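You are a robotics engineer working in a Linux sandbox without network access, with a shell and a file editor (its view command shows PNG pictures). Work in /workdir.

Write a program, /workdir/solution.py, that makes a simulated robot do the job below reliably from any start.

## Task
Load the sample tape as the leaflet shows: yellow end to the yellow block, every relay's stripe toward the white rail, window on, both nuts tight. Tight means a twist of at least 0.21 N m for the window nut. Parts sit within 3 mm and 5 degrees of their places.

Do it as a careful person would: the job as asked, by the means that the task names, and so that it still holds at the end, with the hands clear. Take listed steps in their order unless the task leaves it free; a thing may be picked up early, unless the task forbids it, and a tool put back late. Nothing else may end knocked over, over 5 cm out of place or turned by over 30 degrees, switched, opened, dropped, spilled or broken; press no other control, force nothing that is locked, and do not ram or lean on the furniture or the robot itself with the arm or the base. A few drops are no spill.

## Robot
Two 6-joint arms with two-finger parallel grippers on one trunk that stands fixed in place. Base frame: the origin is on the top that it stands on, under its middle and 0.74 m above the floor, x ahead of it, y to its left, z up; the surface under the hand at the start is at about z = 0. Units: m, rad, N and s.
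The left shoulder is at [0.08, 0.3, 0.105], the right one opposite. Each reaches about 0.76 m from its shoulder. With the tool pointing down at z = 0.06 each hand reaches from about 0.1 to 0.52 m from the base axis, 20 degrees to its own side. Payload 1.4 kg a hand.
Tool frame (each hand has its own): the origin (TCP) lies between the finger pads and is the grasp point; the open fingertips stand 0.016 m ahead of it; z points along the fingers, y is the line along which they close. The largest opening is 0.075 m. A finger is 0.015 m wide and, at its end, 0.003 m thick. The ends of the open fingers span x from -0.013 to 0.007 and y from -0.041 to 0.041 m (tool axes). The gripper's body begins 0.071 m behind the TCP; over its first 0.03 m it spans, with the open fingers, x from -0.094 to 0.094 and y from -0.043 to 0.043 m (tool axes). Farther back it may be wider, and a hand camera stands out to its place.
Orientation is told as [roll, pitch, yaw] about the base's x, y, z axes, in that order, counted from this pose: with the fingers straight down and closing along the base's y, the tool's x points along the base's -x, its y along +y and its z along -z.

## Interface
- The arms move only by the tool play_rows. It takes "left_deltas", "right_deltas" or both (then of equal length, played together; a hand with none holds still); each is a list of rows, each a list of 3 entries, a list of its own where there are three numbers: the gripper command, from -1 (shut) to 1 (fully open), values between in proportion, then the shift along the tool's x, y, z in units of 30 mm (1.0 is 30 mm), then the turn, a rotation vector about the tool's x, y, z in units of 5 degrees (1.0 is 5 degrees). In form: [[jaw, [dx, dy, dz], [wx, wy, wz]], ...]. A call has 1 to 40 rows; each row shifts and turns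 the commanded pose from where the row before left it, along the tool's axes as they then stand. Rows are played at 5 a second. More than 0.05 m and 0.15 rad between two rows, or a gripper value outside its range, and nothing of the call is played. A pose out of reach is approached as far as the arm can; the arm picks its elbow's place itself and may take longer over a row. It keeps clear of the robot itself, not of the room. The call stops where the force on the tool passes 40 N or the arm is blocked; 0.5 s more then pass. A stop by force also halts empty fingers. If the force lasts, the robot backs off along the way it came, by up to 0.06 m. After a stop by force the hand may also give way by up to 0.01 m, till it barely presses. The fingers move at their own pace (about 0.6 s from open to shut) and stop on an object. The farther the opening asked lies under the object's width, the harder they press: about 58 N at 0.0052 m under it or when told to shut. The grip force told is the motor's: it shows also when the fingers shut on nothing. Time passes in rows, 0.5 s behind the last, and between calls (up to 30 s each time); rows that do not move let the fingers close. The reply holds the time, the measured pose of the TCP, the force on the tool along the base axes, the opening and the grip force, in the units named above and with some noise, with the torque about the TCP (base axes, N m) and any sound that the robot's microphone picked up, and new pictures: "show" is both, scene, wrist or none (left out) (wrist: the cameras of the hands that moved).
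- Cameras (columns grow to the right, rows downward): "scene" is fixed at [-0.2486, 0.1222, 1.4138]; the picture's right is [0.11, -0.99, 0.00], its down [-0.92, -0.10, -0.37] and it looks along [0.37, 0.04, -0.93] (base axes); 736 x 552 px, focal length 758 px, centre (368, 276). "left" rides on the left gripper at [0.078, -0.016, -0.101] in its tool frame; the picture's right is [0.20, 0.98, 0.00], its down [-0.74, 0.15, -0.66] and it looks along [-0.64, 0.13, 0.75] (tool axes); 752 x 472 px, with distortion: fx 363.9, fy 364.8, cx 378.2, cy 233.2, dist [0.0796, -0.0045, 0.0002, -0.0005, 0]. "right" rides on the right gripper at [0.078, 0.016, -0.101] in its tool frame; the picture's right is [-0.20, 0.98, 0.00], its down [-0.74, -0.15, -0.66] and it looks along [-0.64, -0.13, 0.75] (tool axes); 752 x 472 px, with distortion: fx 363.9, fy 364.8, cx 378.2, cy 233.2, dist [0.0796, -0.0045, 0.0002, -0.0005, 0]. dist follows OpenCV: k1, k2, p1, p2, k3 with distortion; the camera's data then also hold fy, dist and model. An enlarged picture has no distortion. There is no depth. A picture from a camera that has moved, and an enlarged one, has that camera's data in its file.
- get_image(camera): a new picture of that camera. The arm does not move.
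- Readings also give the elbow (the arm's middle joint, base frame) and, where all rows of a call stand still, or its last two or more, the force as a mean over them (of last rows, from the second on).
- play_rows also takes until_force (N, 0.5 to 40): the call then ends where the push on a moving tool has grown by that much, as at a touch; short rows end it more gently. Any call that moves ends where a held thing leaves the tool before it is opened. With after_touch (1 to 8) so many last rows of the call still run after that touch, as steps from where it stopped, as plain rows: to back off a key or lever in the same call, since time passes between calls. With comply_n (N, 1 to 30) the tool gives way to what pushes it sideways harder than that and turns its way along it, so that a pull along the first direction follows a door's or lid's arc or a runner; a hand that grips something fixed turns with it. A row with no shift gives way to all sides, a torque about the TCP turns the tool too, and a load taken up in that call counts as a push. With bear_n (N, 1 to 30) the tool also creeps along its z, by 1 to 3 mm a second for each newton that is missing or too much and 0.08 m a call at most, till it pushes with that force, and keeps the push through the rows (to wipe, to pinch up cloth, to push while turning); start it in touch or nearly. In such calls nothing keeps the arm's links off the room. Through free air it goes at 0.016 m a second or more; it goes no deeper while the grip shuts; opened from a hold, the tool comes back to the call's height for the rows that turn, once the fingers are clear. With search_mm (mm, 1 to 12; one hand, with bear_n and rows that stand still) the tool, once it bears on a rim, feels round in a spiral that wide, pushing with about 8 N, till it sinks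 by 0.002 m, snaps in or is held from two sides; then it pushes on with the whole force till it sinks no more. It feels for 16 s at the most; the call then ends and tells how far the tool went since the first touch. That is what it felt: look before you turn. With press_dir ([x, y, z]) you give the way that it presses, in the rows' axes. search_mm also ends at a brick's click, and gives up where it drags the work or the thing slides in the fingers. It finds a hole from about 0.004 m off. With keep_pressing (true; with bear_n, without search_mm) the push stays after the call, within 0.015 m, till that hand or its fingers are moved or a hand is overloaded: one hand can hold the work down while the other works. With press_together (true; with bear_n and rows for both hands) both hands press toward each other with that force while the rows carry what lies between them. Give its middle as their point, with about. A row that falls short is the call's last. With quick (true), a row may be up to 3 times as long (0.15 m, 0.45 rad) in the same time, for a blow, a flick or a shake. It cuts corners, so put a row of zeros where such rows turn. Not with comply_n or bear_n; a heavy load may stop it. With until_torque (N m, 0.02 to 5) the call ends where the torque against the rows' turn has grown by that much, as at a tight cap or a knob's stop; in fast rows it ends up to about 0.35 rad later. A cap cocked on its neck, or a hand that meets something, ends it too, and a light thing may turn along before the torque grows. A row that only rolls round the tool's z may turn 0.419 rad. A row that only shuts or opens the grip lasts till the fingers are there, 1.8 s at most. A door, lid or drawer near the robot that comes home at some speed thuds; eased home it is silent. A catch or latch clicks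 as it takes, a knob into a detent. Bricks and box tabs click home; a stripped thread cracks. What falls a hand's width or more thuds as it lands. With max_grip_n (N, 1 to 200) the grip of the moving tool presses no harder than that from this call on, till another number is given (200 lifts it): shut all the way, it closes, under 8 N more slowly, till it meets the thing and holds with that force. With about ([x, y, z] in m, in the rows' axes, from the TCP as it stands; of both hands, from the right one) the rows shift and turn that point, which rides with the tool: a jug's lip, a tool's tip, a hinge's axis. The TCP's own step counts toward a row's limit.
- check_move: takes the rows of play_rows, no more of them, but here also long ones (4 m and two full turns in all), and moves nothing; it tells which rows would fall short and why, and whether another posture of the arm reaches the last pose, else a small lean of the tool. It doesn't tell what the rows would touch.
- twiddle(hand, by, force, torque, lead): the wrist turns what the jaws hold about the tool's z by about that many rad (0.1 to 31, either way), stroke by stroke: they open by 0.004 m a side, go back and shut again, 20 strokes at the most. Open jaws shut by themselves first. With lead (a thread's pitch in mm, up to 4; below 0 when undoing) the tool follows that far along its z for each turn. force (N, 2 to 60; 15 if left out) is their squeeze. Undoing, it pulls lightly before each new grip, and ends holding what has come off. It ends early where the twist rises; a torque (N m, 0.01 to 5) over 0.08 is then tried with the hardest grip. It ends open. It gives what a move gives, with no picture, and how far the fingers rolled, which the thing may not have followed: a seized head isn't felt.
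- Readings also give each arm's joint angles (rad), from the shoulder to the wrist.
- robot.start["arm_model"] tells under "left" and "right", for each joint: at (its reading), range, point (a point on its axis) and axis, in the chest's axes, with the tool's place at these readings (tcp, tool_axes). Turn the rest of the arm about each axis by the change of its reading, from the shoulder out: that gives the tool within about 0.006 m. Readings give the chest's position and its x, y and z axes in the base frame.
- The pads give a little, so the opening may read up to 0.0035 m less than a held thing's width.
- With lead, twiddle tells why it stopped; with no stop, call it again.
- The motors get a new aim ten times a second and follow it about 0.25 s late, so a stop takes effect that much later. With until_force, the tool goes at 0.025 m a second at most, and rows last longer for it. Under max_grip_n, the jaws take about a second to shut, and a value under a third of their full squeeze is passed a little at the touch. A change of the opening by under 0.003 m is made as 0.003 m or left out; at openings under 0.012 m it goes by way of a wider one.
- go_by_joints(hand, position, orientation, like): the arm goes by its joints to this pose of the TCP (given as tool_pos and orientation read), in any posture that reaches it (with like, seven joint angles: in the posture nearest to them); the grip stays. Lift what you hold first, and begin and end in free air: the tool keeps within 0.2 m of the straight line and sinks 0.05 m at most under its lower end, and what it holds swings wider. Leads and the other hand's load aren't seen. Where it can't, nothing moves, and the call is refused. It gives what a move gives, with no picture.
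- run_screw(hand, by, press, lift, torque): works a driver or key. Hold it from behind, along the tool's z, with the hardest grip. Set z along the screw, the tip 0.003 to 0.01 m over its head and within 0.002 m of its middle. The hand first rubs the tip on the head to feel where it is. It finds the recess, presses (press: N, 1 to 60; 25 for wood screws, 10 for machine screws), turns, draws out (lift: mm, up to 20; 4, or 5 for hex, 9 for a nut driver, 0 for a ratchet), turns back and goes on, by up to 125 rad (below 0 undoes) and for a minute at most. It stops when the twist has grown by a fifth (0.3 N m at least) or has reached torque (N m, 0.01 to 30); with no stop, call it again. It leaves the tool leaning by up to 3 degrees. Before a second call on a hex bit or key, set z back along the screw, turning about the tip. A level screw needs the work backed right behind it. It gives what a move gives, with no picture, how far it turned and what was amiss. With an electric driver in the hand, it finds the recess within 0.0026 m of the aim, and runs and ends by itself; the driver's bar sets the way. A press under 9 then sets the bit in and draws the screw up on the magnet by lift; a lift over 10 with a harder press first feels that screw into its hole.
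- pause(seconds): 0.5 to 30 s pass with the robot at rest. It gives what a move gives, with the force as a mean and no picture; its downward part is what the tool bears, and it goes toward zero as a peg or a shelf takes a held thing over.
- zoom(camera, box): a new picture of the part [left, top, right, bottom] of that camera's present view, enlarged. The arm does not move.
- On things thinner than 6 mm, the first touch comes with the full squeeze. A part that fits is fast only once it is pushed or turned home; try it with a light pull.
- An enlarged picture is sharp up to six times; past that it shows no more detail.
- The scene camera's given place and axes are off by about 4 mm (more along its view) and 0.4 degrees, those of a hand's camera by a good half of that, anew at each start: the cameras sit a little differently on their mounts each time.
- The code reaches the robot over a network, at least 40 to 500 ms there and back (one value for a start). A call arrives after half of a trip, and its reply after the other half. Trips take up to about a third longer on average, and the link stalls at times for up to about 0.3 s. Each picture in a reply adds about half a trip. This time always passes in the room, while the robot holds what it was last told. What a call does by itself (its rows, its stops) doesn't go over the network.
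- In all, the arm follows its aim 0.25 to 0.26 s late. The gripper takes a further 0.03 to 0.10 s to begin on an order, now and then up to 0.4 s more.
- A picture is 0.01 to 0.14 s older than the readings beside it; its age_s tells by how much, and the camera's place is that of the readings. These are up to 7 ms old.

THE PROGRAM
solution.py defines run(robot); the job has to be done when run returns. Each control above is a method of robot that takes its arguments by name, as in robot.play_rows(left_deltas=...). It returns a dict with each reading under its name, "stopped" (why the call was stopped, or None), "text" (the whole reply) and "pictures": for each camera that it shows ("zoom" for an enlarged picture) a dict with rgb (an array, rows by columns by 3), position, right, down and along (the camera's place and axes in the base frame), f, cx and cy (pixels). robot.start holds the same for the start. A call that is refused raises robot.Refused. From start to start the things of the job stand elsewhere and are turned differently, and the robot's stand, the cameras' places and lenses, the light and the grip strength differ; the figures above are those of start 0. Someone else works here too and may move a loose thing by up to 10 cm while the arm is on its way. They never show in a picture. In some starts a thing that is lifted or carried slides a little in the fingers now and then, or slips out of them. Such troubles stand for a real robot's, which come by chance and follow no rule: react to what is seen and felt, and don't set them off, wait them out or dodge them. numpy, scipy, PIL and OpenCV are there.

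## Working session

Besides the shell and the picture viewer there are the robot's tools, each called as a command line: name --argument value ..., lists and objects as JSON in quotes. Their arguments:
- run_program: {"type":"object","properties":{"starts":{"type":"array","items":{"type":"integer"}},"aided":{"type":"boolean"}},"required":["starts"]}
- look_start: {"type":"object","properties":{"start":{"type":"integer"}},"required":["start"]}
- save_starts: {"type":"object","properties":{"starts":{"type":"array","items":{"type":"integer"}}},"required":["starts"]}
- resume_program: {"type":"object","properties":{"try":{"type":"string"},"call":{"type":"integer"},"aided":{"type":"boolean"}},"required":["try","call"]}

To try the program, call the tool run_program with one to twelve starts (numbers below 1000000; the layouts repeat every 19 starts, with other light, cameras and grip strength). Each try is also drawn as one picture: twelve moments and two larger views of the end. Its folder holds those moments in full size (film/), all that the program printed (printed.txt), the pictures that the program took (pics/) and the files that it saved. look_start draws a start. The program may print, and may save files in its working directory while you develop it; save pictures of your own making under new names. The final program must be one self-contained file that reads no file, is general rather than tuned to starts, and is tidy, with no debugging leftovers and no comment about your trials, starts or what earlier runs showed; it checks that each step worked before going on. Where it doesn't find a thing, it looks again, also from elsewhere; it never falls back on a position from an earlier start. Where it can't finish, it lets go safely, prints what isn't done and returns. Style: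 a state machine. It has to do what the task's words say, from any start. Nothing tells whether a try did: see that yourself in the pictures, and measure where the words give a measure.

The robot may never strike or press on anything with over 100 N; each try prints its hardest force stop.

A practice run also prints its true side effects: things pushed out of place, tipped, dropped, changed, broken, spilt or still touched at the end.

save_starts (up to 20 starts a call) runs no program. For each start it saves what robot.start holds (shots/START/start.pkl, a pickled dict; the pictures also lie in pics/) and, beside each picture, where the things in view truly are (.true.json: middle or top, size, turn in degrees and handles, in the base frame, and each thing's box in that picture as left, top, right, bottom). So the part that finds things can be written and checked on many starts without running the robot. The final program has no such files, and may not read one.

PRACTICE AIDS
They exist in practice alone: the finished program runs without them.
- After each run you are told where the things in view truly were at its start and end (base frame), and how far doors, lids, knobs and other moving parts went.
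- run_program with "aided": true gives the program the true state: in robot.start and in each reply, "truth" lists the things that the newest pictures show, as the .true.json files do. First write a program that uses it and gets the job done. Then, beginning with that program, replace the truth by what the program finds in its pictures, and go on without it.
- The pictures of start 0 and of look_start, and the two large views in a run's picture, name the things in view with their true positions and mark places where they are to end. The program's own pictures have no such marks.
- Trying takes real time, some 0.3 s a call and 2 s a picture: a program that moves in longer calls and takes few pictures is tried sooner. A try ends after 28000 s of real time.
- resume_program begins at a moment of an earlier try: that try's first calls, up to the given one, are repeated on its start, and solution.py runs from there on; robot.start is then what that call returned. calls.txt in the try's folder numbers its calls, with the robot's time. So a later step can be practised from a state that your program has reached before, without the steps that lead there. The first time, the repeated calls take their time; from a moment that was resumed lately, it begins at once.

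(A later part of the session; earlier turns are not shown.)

```bash
cd /workdir/tmp; python show.py 18_11 117 226 | grep -v -E "^[0-9]+ [0-9]+s (step| [a-z_]+$|found|leaflet)" | awk '$1<124 || $1>193' | cut -c1-150; python show.py -p 18_11 119,121,123,198,205,212,214,216,218 3 0.62
```

```text
119 330s  RELAY (175 351 13 y-26 t0) score=0.79 inspect
119 330s plan left choice=(0, 1, 2) cost=2.72 rest(130 -0 8 y-60 t0)
121 334s  RELAY (174 349 19 y-26 t91) score=0.86 approach
121 334s plan left choice=(0, 1, 20) cost=3.33 rest(270 40 8 y-90 t15)
123 338s  RELAY (175 352 12 y-26 t1) score=0.81 approach
123 338s plan left choice=(0, 0, 0) cost=inf rest=None
123 338s trouble no hand can take the relay
194 507s  RELAY (175 351 12 y-26 t1) score=0.79 inspect
194 507s plan left choice=(0, 1, 2) cost=2.72 rest(130 -0 8 y-60 t0)
196 511s  RELAY (174 349 18 y-26 t90) score=0.85 approach
196 511s plan left choice=(0, 1, 20) cost=3.35 rest(270 40 8 y-90 t15)
198 515s  RELAY (175 348 21 y-26 t90) score=0.81 approach
203 522s closed opening=14.6 width=15.0 off[0.0 -0.1 -0.6|-0.4 -0.0 -0.3]
205 523s  RELAY (174 345 49 y-25 t84) score=0.77 held off[1.3 -1.8 1.9|0.0 -7.3 -0.7]
212 541s  RELAY (277 36 22 y-95 t90) score=0.81 inspect
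212 541s plan left choice=(0, 1, 3) cost=2.93 rest(130 0 12 y-60 t15)
214 547s  RELAY (277 36 15 y-89 t25) score=0.71 approach
214 547s plan left choice=(0, 1, 23) cost=0.40 rest=None
216 552s  RELAY (276 36 22 y-95 t90) score=0.76 approach
216 552s plan left choice=(0, 1, 3) cost=2.93 rest(130 0 12 y-60 t15)
218 557s  RELAY (267 35 20 y89 t157) score=0.60 approach
218 557s plan right choice=(1, 3, 8) cost=5.07 rest(230 -100 12 y30 t90)
221 569s  RELAY (346 10 19 y-103 t0) score=0.57 approach
221 569s plan left choice=(0, 1, 23) cost=0.30 rest=None
224 579s  RELAY (370 3 21 y-93 t89) score=0.63 approach
224 579s plan left choice=(0, 1, 3) cost=2.93 rest(130 0 12 y-60 t15)
226 584s  RELAY (367 3 22 y-93 t89) score=0.50 approach
```

View /workdir/tmp/a.png

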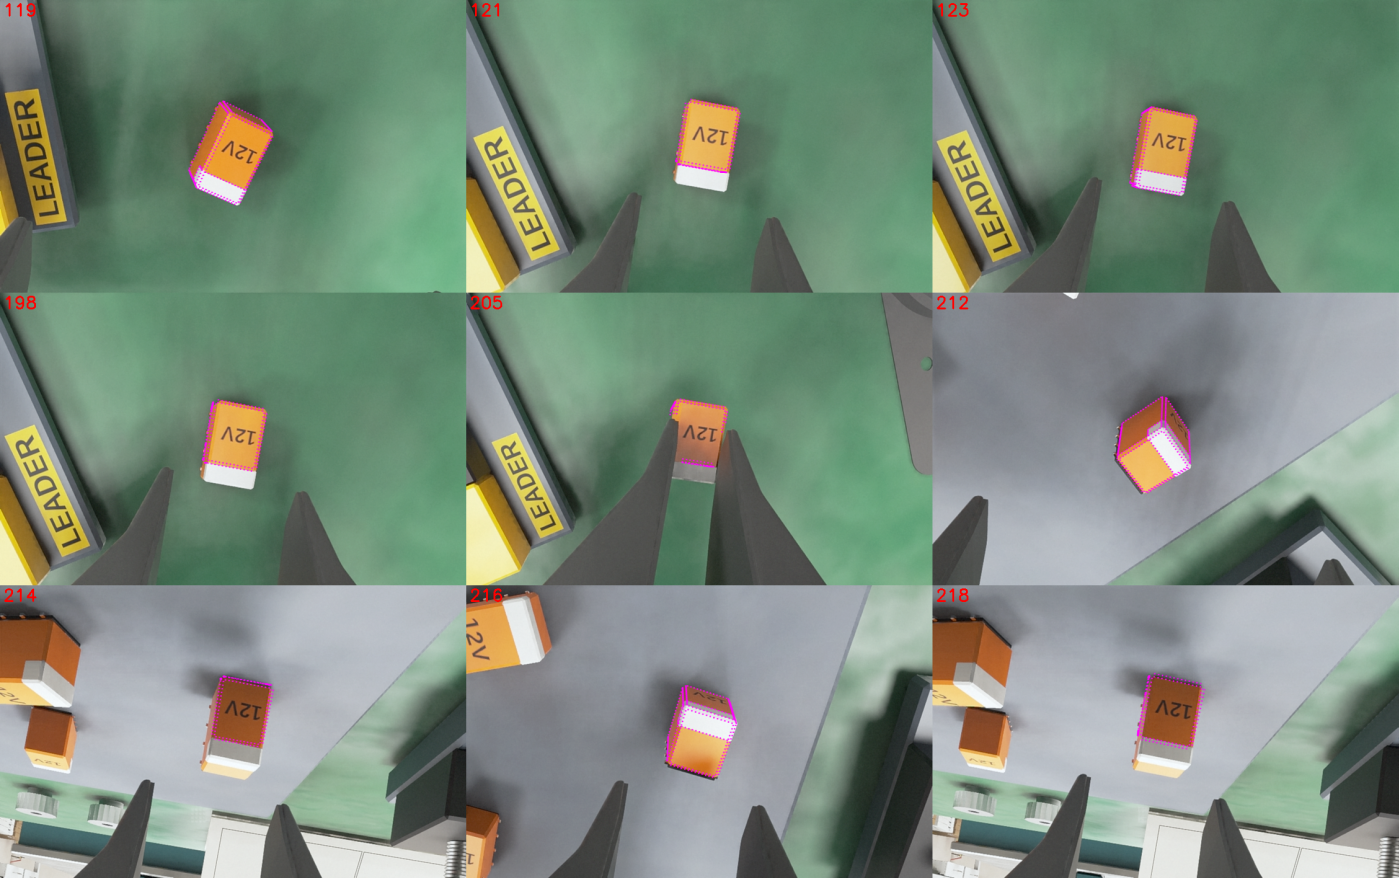

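```bash
cd /workdir; ls; wc -l src/*.py
```

```text
build.sh
old
pics
runs
shots
solution.py
src
start0
tmp
   286 src/arm.py
    45 src/dev.py
    29 src/devlog.py
    31 src/exp1.py
    35 src/exp2.py
    29 src/exp3.py
    40 src/exp4.py
    36 src/exp5.py
    72 src/exp6.py
    42 src/exp_arm.py
    52 src/hand.py
    80 src/hunt.py
   465 src/job.py
   151 src/kin.py
   158 src/parts.py
   106 src/plan.py
   105 src/rec.py
   285 src/vis.py
     6 src/x1.py
     0 src/x2.py
    46 src/x3.py
  2099 total
```

```bash
cd /workdir; cat src/kin.py src/vis.py
```

```text
from contextlib import suppress
from functools import cached_property

import cv2
import numpy as np
from scipy.optimize import least_squares
from scipy.spatial.transform import Rotation

# ---------------------------------------------------------------- geometry
# Poses are 4 x 4 matrices. The helpers also take stacks of vectors and of poses.

EX, EY, EZ = np.eye(3)
MM, DEG = 0.001, np.pi / 180
TOOL_DOWN = np.diag([-1.0, 1.0, -1.0])


def length(v):
    return np.linalg.norm(v, axis=-1)


def unit(v):
    return np.asarray(v, float) / np.maximum(length(v), 1e-12)[..., None]


def dot(a, b):
    return (a * b).sum(-1)


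def wrap(angle):
    return (angle + np.pi) % (2 * np.pi) - np.pi


def around(angle):
    return np.stack([np.cos(angle), np.sin(angle), 0.0 * angle], -1)


def angle_about(axis, a, b):
    return np.arctan2(dot(axis, np.cross(a, b)), dot(a, b) - dot(a, axis) * dot(b, axis))


def frame(R=np.eye(3), p=(0, 0, 0)):
    p = np.asarray(p, float)
    T = np.zeros(np.broadcast_shapes(R.shape[:-2], p.shape[:-1]) + (4, 4))
    T[..., :3, :3], T[..., :3, 3], T[..., 3, 3] = R, p, 1
    return T


def shift(p):
    return frame(p=p)


def spin(axis, angle, point=(0, 0, 0)):
    """A turn about an axis through a point."""
    vector = np.asarray(angle, float)[..., None] * axis
    R = Rotation.from_rotvec(vector.reshape(-1, 3)).as_matrix().reshape(vector.shape + (3,))
    return frame(R, point - rotate(R, point))


def rotate(T, vectors):
    R, vectors = T[..., :3, :3], np.asarray(vectors, float)
    return vectors @ R.T if R.ndim == 2 else np.einsum("...ij,...j->...i", R, vectors)


def carry(T, points):
    return rotate(T, points) + T[..., :3, 3]


def inverse(T):
    R = np.swapaxes(T[..., :3, :3], -1, -2)
    return frame(R, -rotate(R, T[..., :3, 3]))


def twist(T):
    return np.r_[T[:3, 3], Rotation.from_matrix(T[:3, :3]).as_rotvec()]


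def untwist(step):
    return frame(cv2.Rodrigues(np.array(step[3:], float))[0], step[:3])


def between(A, B, share):
    return A @ untwist(share * twist(inverse(A) @ B))


def apart(A, B):
    """Distance and angle between two poses."""
    step = twist(inverse(A) @ B)
    return length(step[:3]), length(step[3:])


def offset(A, B):
    """The shift and the turn about the vertical from one pose to another."""
    return np.r_[B[:3, 3] - A[:3, 3], twist(B @ inverse(A))[5]]


def lean(T):
    """The angle between a pose's z axis and the vertical."""
    return np.arccos(np.clip(T[..., 2, 2], -1, 1))


def heading(T):
    return np.arctan2(T[..., 1, 0], T[..., 0, 0])


class Kinematics:
    """One arm: a vertical joint, three parallel ones, and two that meet in the wrist."""
    USED = [0, 1, 3, 4, 5, 6]

    def __init__(self, model, chest):
        self.q0 = np.array(model["at"])[self.USED]
        self.low, self.high = np.array(model["range"])[self.USED].T
        self.points = np.array(model["point"])[self.USED] + chest
        self.axes = unit(np.array(model["axis"])[self.USED])
        self.tool0 = frame(Rotation.from_matrix(np.array(model["tool_axes"]).T).as_matrix(), model["tcp"] + chest)
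        p, a = self.points, self.axes
        along = np.linalg.lstsq(np.column_stack([a[4], -a[5]]), p[5] - p[4], rcond=None)[0]
        self.wrist0 = p[4] + along[0] * a[4]
        self.base = p[0] * [1, 1, 0]

    def links(self, q):
        links = [np.eye(4)]
        for k in range(6):
            links.append(links[-1] @ spin(self.axes[k], q[..., k] - self.q0[k], self.points[k]))
        return links[1:]

    def tool(self, q):
        return self.links(q)[-1] @ self.tool0

    def joints(self, T):
        """Joint angles for a tool pose, without regard to their ranges. Too far away, the elbow is straight."""
        p, a, n = self.points, self.axes, self.axes[1]
        moved = T @ inverse(self.tool0)
        d1 = angle_about(a[0], self.wrist0 - p[0], carry(moved, self.wrist0) - p[0])
        d1 = wrap(self.q0[0] + d1) - self.q0[0]
        moved = spin(a[0], -d1, p[0]) @ moved
        roll = rotate(moved, a[5])
        pitch = angle_about(n, a[4], np.sign(a[4] @ np.cross(n, a[5])) * np.cross(n, roll))
        pitched = spin(n, pitch)
        reach = carry(moved, self.wrist0) - rotate(pitched, self.wrist0 - p[3]) - p[1]
        upper, fore = p[2] - p[1], p[3] - p[2]
        l1, l2, l3 = (length(np.cross(n, v)) for v in (upper, fore, reach))
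        bend = angle_about(n, upper, fore)
        d3 = np.sign(bend) * np.arccos(np.clip((l3 * l3 - l1 * l1 - l2 * l2) / (2 * l1 * l2), -1, 1)) - bend
        d2 = angle_about(n, upper + rotate(spin(n, d3), fore), reach)
        d5 = angle_about(a[4], a[5], rotate(inverse(pitched), roll))
        d6 = angle_about(a[5], a[4], rotate(inverse(pitched @ spin(a[4], d5)) @ moved, a[4]))
        return self.q0 + np.stack([d1, d2, d3, wrap(pitch - d2 - d3), d5, d6], -1)

    def margin(self, q):
        """How far the joint that is nearest to an end of its range is from it."""
        return np.minimum(q - self.low, self.high - q).min(-1)


# ---------------------------------------------------------------- pictures and the shapes in them

WARM, PALE, DARK, BLUE = range(4)


def ramp(value, low, high):
    return np.clip((value - low) / (high - low), 0, 1)


def camera_pose(data):
    axes = np.column_stack([data["right"], data["down"], data["along"]])
    return frame(Rotation.from_matrix(axes).as_matrix(), data["position"])


def sample(image, pixels):
    pixels = np.asarray(pixels, np.float32)
    flat = pixels.reshape(len(pixels), -1, 2)
    values = cv2.remap(image, flat[..., 0], flat[..., 1], cv2.INTER_LINEAR, borderMode=cv2.BORDER_REPLICATE)
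    return values.reshape(pixels.shape[:-1] + image.shape[2:])


def directions(tone, spread=3):
    """For each of eight directions, how much of an edge lies across it at or next to each pixel."""
    gx, gy = cv2.Sobel(tone, -1, 1, 0) / 4, cv2.Sobel(tone, -1, 0, 1) / 4
    xx, xy, yy = dot(gx, gx), dot(gx, gy), dot(gy, gy)
    strength, angle = (xx + yy) / (xx + yy + 0.15 ** 2), 0.5 * np.arctan2(2 * xy, xx - yy)
    layers = (cv2.dilate(strength * np.cos(angle - k * np.pi / 8) ** 8, np.ones((spread, spread), np.uint8)) for k in range(8))
    return np.array([cv2.GaussianBlur(layer, (0, 0), 0.8) for layer in layers], np.float32)


def direction_index(across):
    return np.round(np.arctan2(across[..., 1], across[..., 0]) * 8 / np.pi).astype(int) % 8


class Picture:
    """A picture without distortion, with the place of its camera."""

    def __init__(self, data):
        self.rgb, self.pose = data["rgb"], camera_pose(data)
        self.f, self.centre = data["f"], np.array([data["cx"], data["cy"]]) - 0.5
        self.height, self.width = self.rgb.shape[:2]
        self.hidden = np.zeros((self.height, self.width), np.uint8)
        self.tone = cv2.GaussianBlur(np.log(self.rgb.astype(np.float32) + 40), (0, 0), 0.7)
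        self.layers = {}

    @cached_property
    def colours(self):
        """How orange or yellow, how white, how black and how blue each pixel is."""
        r, g, b = cv2.split(cv2.GaussianBlur(self.rgb.astype(np.float32), (0, 0), 0.7))
        least, most = np.minimum(np.minimum(r, g), b), np.maximum(np.maximum(r, g), b)
        return cv2.merge([ramp((r - b) / (r + 15), 0.27, 0.42) * ramp((r + 5) / (g + 5), 0.88, 0.98),
                          ramp(least, 90, 210) * ramp(least / (most + 1), 0.7, 0.85),
                          ramp(most, 90, 40), ramp((b - r) / (b + 15), 0.25, 0.45) * ramp((b + 5) / (g + 5), 1.05, 1.25)])

    @property
    def eye(self):
        return self.pose[:3, 3]

    def scale(self, point):
        """Pixels to a millimetre at a point."""
        return MM * self.f / length(point - self.eye)

    def pixels(self, points):
        """Pixels of points that are given in the camera's axes."""
        return self.centre + self.f * points[..., :2] / np.maximum(points[..., 2:], 1e-3)

    def project(self, points):
        return self.pixels(carry(inverse(self.pose), points))

    def rays(self, pixels):
        xy = (np.asarray(pixels, float) - self.centre) / self.f
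        return rotate(self.pose, np.concatenate([xy, np.ones_like(xy[..., :1])], -1))

    def at_height(self, pixels, z):
        rays = self.rays(pixels)
        return self.eye + rays * (z - self.eye[2]) / np.minimum(rays[..., 2:], -1e-3)

    def shows(self, pixels, border=3):
        u, v = np.moveaxis(np.round(pixels).astype(int), -1, 0)
        inside = (u >= border) & (v >= border) & (u < self.width - border) & (v < self.height - border)
        return inside & (self.hidden[np.clip(v, 0, self.height - 1), np.clip(u, 0, self.width - 1)] == 0)

    def sees(self, points, others=()):
        """Which of the points are in view and not behind one of the other things."""
        seen = self.shows(self.project(points)) & (dot(points - self.eye, self.pose[:3, 2]) > 0.02)
        for other in others:
            back = inverse(other.pose)
            seen &= ~other.shape.covers(carry(back, points), carry(back, self.eye))
        return seen

    def swung(self, pose, step):
        """The pose turned about the camera so that it appears shifted by so many pixels."""
        pixel = self.project(pose[:3, 3])
        return spin(np.cross(unit(self.rays(pixel)), unit(self.rays(pixel + step))), 1.0, self.eye) @ pose


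class Shape:
    """A part's edges (points with the two faces that meet there), coloured spots and convex solids, drawn up in mm."""

    def __init__(self, spacing):
        self.spacing, self.rows, self.paints, self.solids = spacing, [], [], []

    def edge(self, a, b, n1, n2=None, weight=1.0, smooth=False):
        a, b = np.asarray(a, float), np.asarray(b, float)
        count = max(1, int(round(length(b - a) / self.spacing)))
        for s in (np.arange(count) + 0.5) / count:
            self.rows.append(np.r_[MM * (a + s * (b - a)), unit(b - a), n1, n1 if n2 is None else n2, smooth, weight])

    def outline(self, corners, normal, weight=1.0):
        for a, b in zip(corners, corners[1:] + corners[:1]):
            self.edge(a, b, normal, weight=weight)

    def patch(self, x0, x1, y0, y1, z, weight=1.0):
        self.outline([(x0, y0, z), (x1, y0, z), (x1, y1, z), (x0, y1, z)], EZ, weight)

    def paint(self, low, high, normal, colour, present=1, spacing=None):
        """A flat field, between two corners, that has a colour or lacks it."""
        size = np.subtract(high, low)
        counts = np.maximum(np.round(np.abs(size) / (spacing or 2 * self.spacing)), 1).astype(int)
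        area = np.prod(np.abs(size[size != 0])) / counts.prod()
        for cell in np.ndindex(*counts):
            self.paints.append(np.r_[MM * (low + size * (np.array(cell) + 0.5) / counts), normal, colour, present, area])

    def block(self, low, high):
        self.solids.append((np.vstack([np.eye(3), -np.eye(3)]), MM * np.r_[np.maximum(low, high), -np.minimum(low, high)]))

    def box(self, low, high, bevel=0.0, foot=0.3, weight=1.0, solid=True):
        low, high = np.minimum(low, high), np.maximum(low, high)
        ends = {-1: low + bevel, 1: high - bevel}
        if solid:
            self.block(low + bevel / 2, high - bevel / 2)
        for k in range(3):
            i, j = (k + 1) % 3, (k + 2) % 3
            for si, sj in ((-1, -1), (-1, 1), (1, -1), (1, 1)):
                a = np.zeros(3)
                a[i], a[j] = ends[si][i], ends[sj][j]
                b = a.copy()
                a[k], b[k] = ends[-1][k], ends[1][k]
                n1, n2 = si * np.eye(3)[i], sj * np.eye(3)[j]
                share = weight * (foot if (n1 + n2)[2] < 0 else 1.0)
                if share and bevel:
                    for n in (n1, n2):
                        self.edge(a + bevel * n, b + bevel * n, n, unit(n1 + n2), share)
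                elif share:
                    self.edge(a, b, n1, n2, share)

    def ring(self, x, y, z, radius, face1, face2, weight=1.0):
        """A circle between two faces, each given by the outward and the upward part of its normal."""
        count = max(12, int(round(2 * np.pi * radius / self.spacing)))
        for out in around(np.arange(count) * 2 * np.pi / count):
            normals = [unit(r * out + h * EZ) for r, h in (face1, face2)]
            self.rows.append(np.r_[MM * (np.array([x, y, z]) + radius * out), np.cross(EZ, out), normals[0], normals[1], 0, weight])

    def lathe(self, x, y, profile, weights):
        """A round body from its (radius, height) points, lowest first, with a weight for the circle at each."""
        faces = [(0, -1)] + [(z1 - z0, r0 - r1) for (r0, z0), (r1, z1) in zip(profile, profile[1:])] + [(0, 1)]
        for k, (radius, z) in enumerate(profile):
            if weights[k]:
                self.ring(x, y, z, radius, faces[k], faces[k + 1], weights[k])
        step, axis, sides = np.pi / 24, np.array([x, y, 0]), around(np.arange(12) * np.pi / 6)
        for (r0, z0), (r1, z1) in zip(profile, profile[1:]):
            if r0 == r1:
                for a in np.arange(48) * step:
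                    p = axis + r0 * around(a)
                    self.edge(p + z0 * EZ, p + z1 * EZ, around(a - step / 2), around(a + step / 2), smooth=True)
                self.solids.append((np.vstack([sides, EZ, -EZ]), MM * np.r_[sides @ axis + 0.95 * r0, z1, -z0]))

    def add(self, other, offset):
        """Takes in another shape at an offset in metres."""
        self.rows += [np.r_[row[:3] + offset, row[3:]] for row in other.rows]
        self.solids += [(normals, offsets + normals @ offset) for normals, offsets in other.solids]
        return self.finish()

    def finish(self):
        rows, paints = np.array(self.rows), np.array(self.paints).reshape(-1, 9)
        self.points, self.tangents, self.n1, self.n2 = (rows[:, i:i + 3] for i in (0, 3, 6, 9))
        self.smooth, self.weight = rows[:, 12] > 0, rows[:, 13]
        self.spots, self.spot_normals = paints[:, :3], paints[:, 3:6]
        self.colour, self.present, self.area = paints[:, 6].astype(int), paints[:, 7], paints[:, 8]
        self.low, self.high = self.points.min(0), self.points.max(0)
        return self

    def gap(self, points):
        """About how far each point is from the solids; below zero inside one."""
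        return np.min([(points @ normals.T - offsets).max(-1) for normals, offsets in self.solids], 0)

    def covers(self, points, eye):
        """Which of the points lie behind one of the solids, seen from the eye."""
        sight, distance, middle = unit(eye - points), length(eye - points), (self.low + self.high) / 2
        covered = length(np.cross(middle - eye, sight)) < 0.6 * length(self.high - self.low)
        points, sight, distance, behind = points[covered], sight[covered], distance[covered], False
        for normals, offsets in self.solids:
            rate, room = normals @ sight.T, offsets[:, None] - 1e-4 - normals @ points.T
            t = room / np.where(np.abs(rate) < 1e-9, 1e-9, rate)
            behind |= np.maximum(np.where(rate < 0, t, 0).max(0), 0) < np.where(rate >= 0, t, distance).min(0)
        covered[covered] = behind
        return covered

    def visible(self, eye):
        """Indices of the edge points that can be seen from the eye."""
        d1, d2 = dot(self.n1, eye - self.points), dot(self.n2, eye - self.points)
        index = np.flatnonzero((d1 * d2 < 0) | ((d1 > 0) & ~self.smooth))
        return index[~self.covers(self.points[index], eye)]

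    def colouring(self, picture, pose, others=()):
        """For each colour of the shape that is in view, how well the picture bears it out, from 0 to 1."""
        if not len(self.spots):
            return {}
        eye, spots = carry(inverse(pose), picture.eye), carry(pose, self.spots)
        weight = self.area * np.maximum(dot(self.spot_normals, unit(eye - self.spots)) - 0.1, 0) * picture.sees(spots, others)
        found = sample(picture.colours, picture.project(spots))[np.arange(len(spots)), self.colour]
        agree = weight * (1 - np.abs(found - self.present))
        fields = {key: (self.colour == key[0]) & (self.present == key[1]) for key in set(zip(self.colour, self.present))}
        return {key: agree[field].sum() / weight[field].sum() for key, field in fields.items() if weight[field].sum() > 8}


class Edges:
    """The edge points of a shape as one picture should show them."""

    def __init__(self, picture, shape, pose, others=()):
        self.picture, self.seen = picture, inverse(picture.pose) @ pose
        index = shape.visible(inverse(self.seen)[:3, 3])
        self.index = index[picture.sees(carry(pose, shape.points[index]), others)]
        self.points, self.weight = shape.points[self.index], shape.weight[self.index]
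        self.local = carry(self.seen, self.points)
        self.pixels = picture.pixels(self.local)
        self.along = unit(picture.pixels(carry(self.seen, self.points + 1e-4 * shape.tangents[self.index])) - self.pixels)
        self.across = self.along[:, ::-1] * [-1, 1]

    def match(self, reach):
        """For each point, the offset to the likeliest edge within reach pixels and the trust in it."""
        line = self.pixels[:, None] + np.arange(-reach - 2, reach + 3)[None, :, None] * self.across[:, None]
        tone = sum(sample(self.picture.tone, line + s * self.along[:, None]) for s in (-1.5, 0, 1.5)) / 3
        strength = length(tone[:, 2:] - tone[:, :-2])
        left, mid, right = strength[:, :-2], strength[:, 1:-1], strength[:, 2:]
        steps = np.arange(-reach, reach + 1)
        trust = np.where((mid >= left) & (mid > right), mid ** 2 / (mid ** 2 + 0.1 ** 2), 0)
        best = np.argmax(trust * mid ** 0.4 * np.exp(-0.5 * (steps / (0.6 * reach)) ** 2), 1)
        left, mid, right, trust = (a[np.arange(len(best)), best] for a in (left, mid, right, trust))
        return steps[best] + np.clip(0.5 * (right - left) / np.maximum(2 * mid - left - right, 1e-6), -0.5, 0.5), trust

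    def slopes(self):
        """Pixels across each edge for a shift and a turn of the shape in its own axes."""
        (x, y, z), (nx, ny) = self.local.T, self.across.T
        push = (self.picture.f / z)[:, None] * np.column_stack([nx, ny, -(nx * x + ny * y) / z]) @ self.seen[:3, :3]
        return np.hstack([push, np.cross(self.points, push)])

    def slide(self, reach, shrink):
        """The shift, within reach pixels, that lays the points best on the picture's edges, and how well they lie."""
        picture, n = self.picture, int(reach / shrink) + 1
        if len(self.index) < 10:
            return np.zeros(2), 0.0
        if shrink not in picture.layers:
            picture.layers[shrink] = directions(cv2.resize(picture.tone, None, fx=1 / shrink, fy=1 / shrink, interpolation=cv2.INTER_AREA))
        layers = np.pad(picture.layers[shrink], ((0, 0), (n, n + 1), (n, n + 1)), constant_values=0.15)
        total = np.zeros((2 * n + 1, 2 * n + 1), np.float32)
        for k, (u, v), weight in zip(direction_index(self.across), ((self.pixels + 0.5) / shrink).astype(int), self.weight):
            total += weight * layers[k, v:v + 2 * n + 1, u:u + 2 * n + 1]
        v, u = np.unravel_index(np.argmax(total), total.shape)
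        return shrink * np.array([u - n, v - n], float), total[v, u] / self.weight.sum()


class Fit:
    """The pose near a guess in which a shape's edges lie best on the edges in the pictures; its score goes from 0 to 1."""

    def __init__(self, pictures, shape, guess, reaches, slack=(0.02,) * 3 + (0.3,) * 3, axes=np.eye(3), others=()):
        scaled = np.kron(np.eye(2), axes) / np.array(slack)[:, None]
        pose, prior = guess, scaled.T @ scaled
        self.pose, self.score, self.count, self.information = guess, 0.0, 0, prior
        for reach in reaches:
            views = [edges for edges in (Edges(picture, shape, pose, others) for picture in pictures) if len(edges.index) > 3]
            if not views:
                return
            offset, trust = map(np.concatenate, zip(*(edges.match(reach) for edges in views)))
            slopes, weight = np.vstack([edges.slopes() for edges in views]), np.concatenate([edges.weight for edges in views])
            drift, step, width = twist(inverse(guess) @ pose), np.zeros(6), 0.35 * reach
            for _ in range(4):
                w = weight * trust / (1 + ((offset - slopes @ step) / width) ** 2) ** 2 / (4 * width ** 2 + 2)
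                information = slopes.T @ (slopes * w[:, None]) + prior
                step = np.linalg.solve(information, slopes.T @ (w * offset) - prior @ drift)
            pose = pose @ untwist(step)
        self.pose, self.count, self.information = pose, len(offset), information
        self.score = float(weight @ (trust * np.exp(-0.5 * ((offset - slopes @ step) / (0.6 * reaches[-1])) ** 2)) / weight.sum())
```

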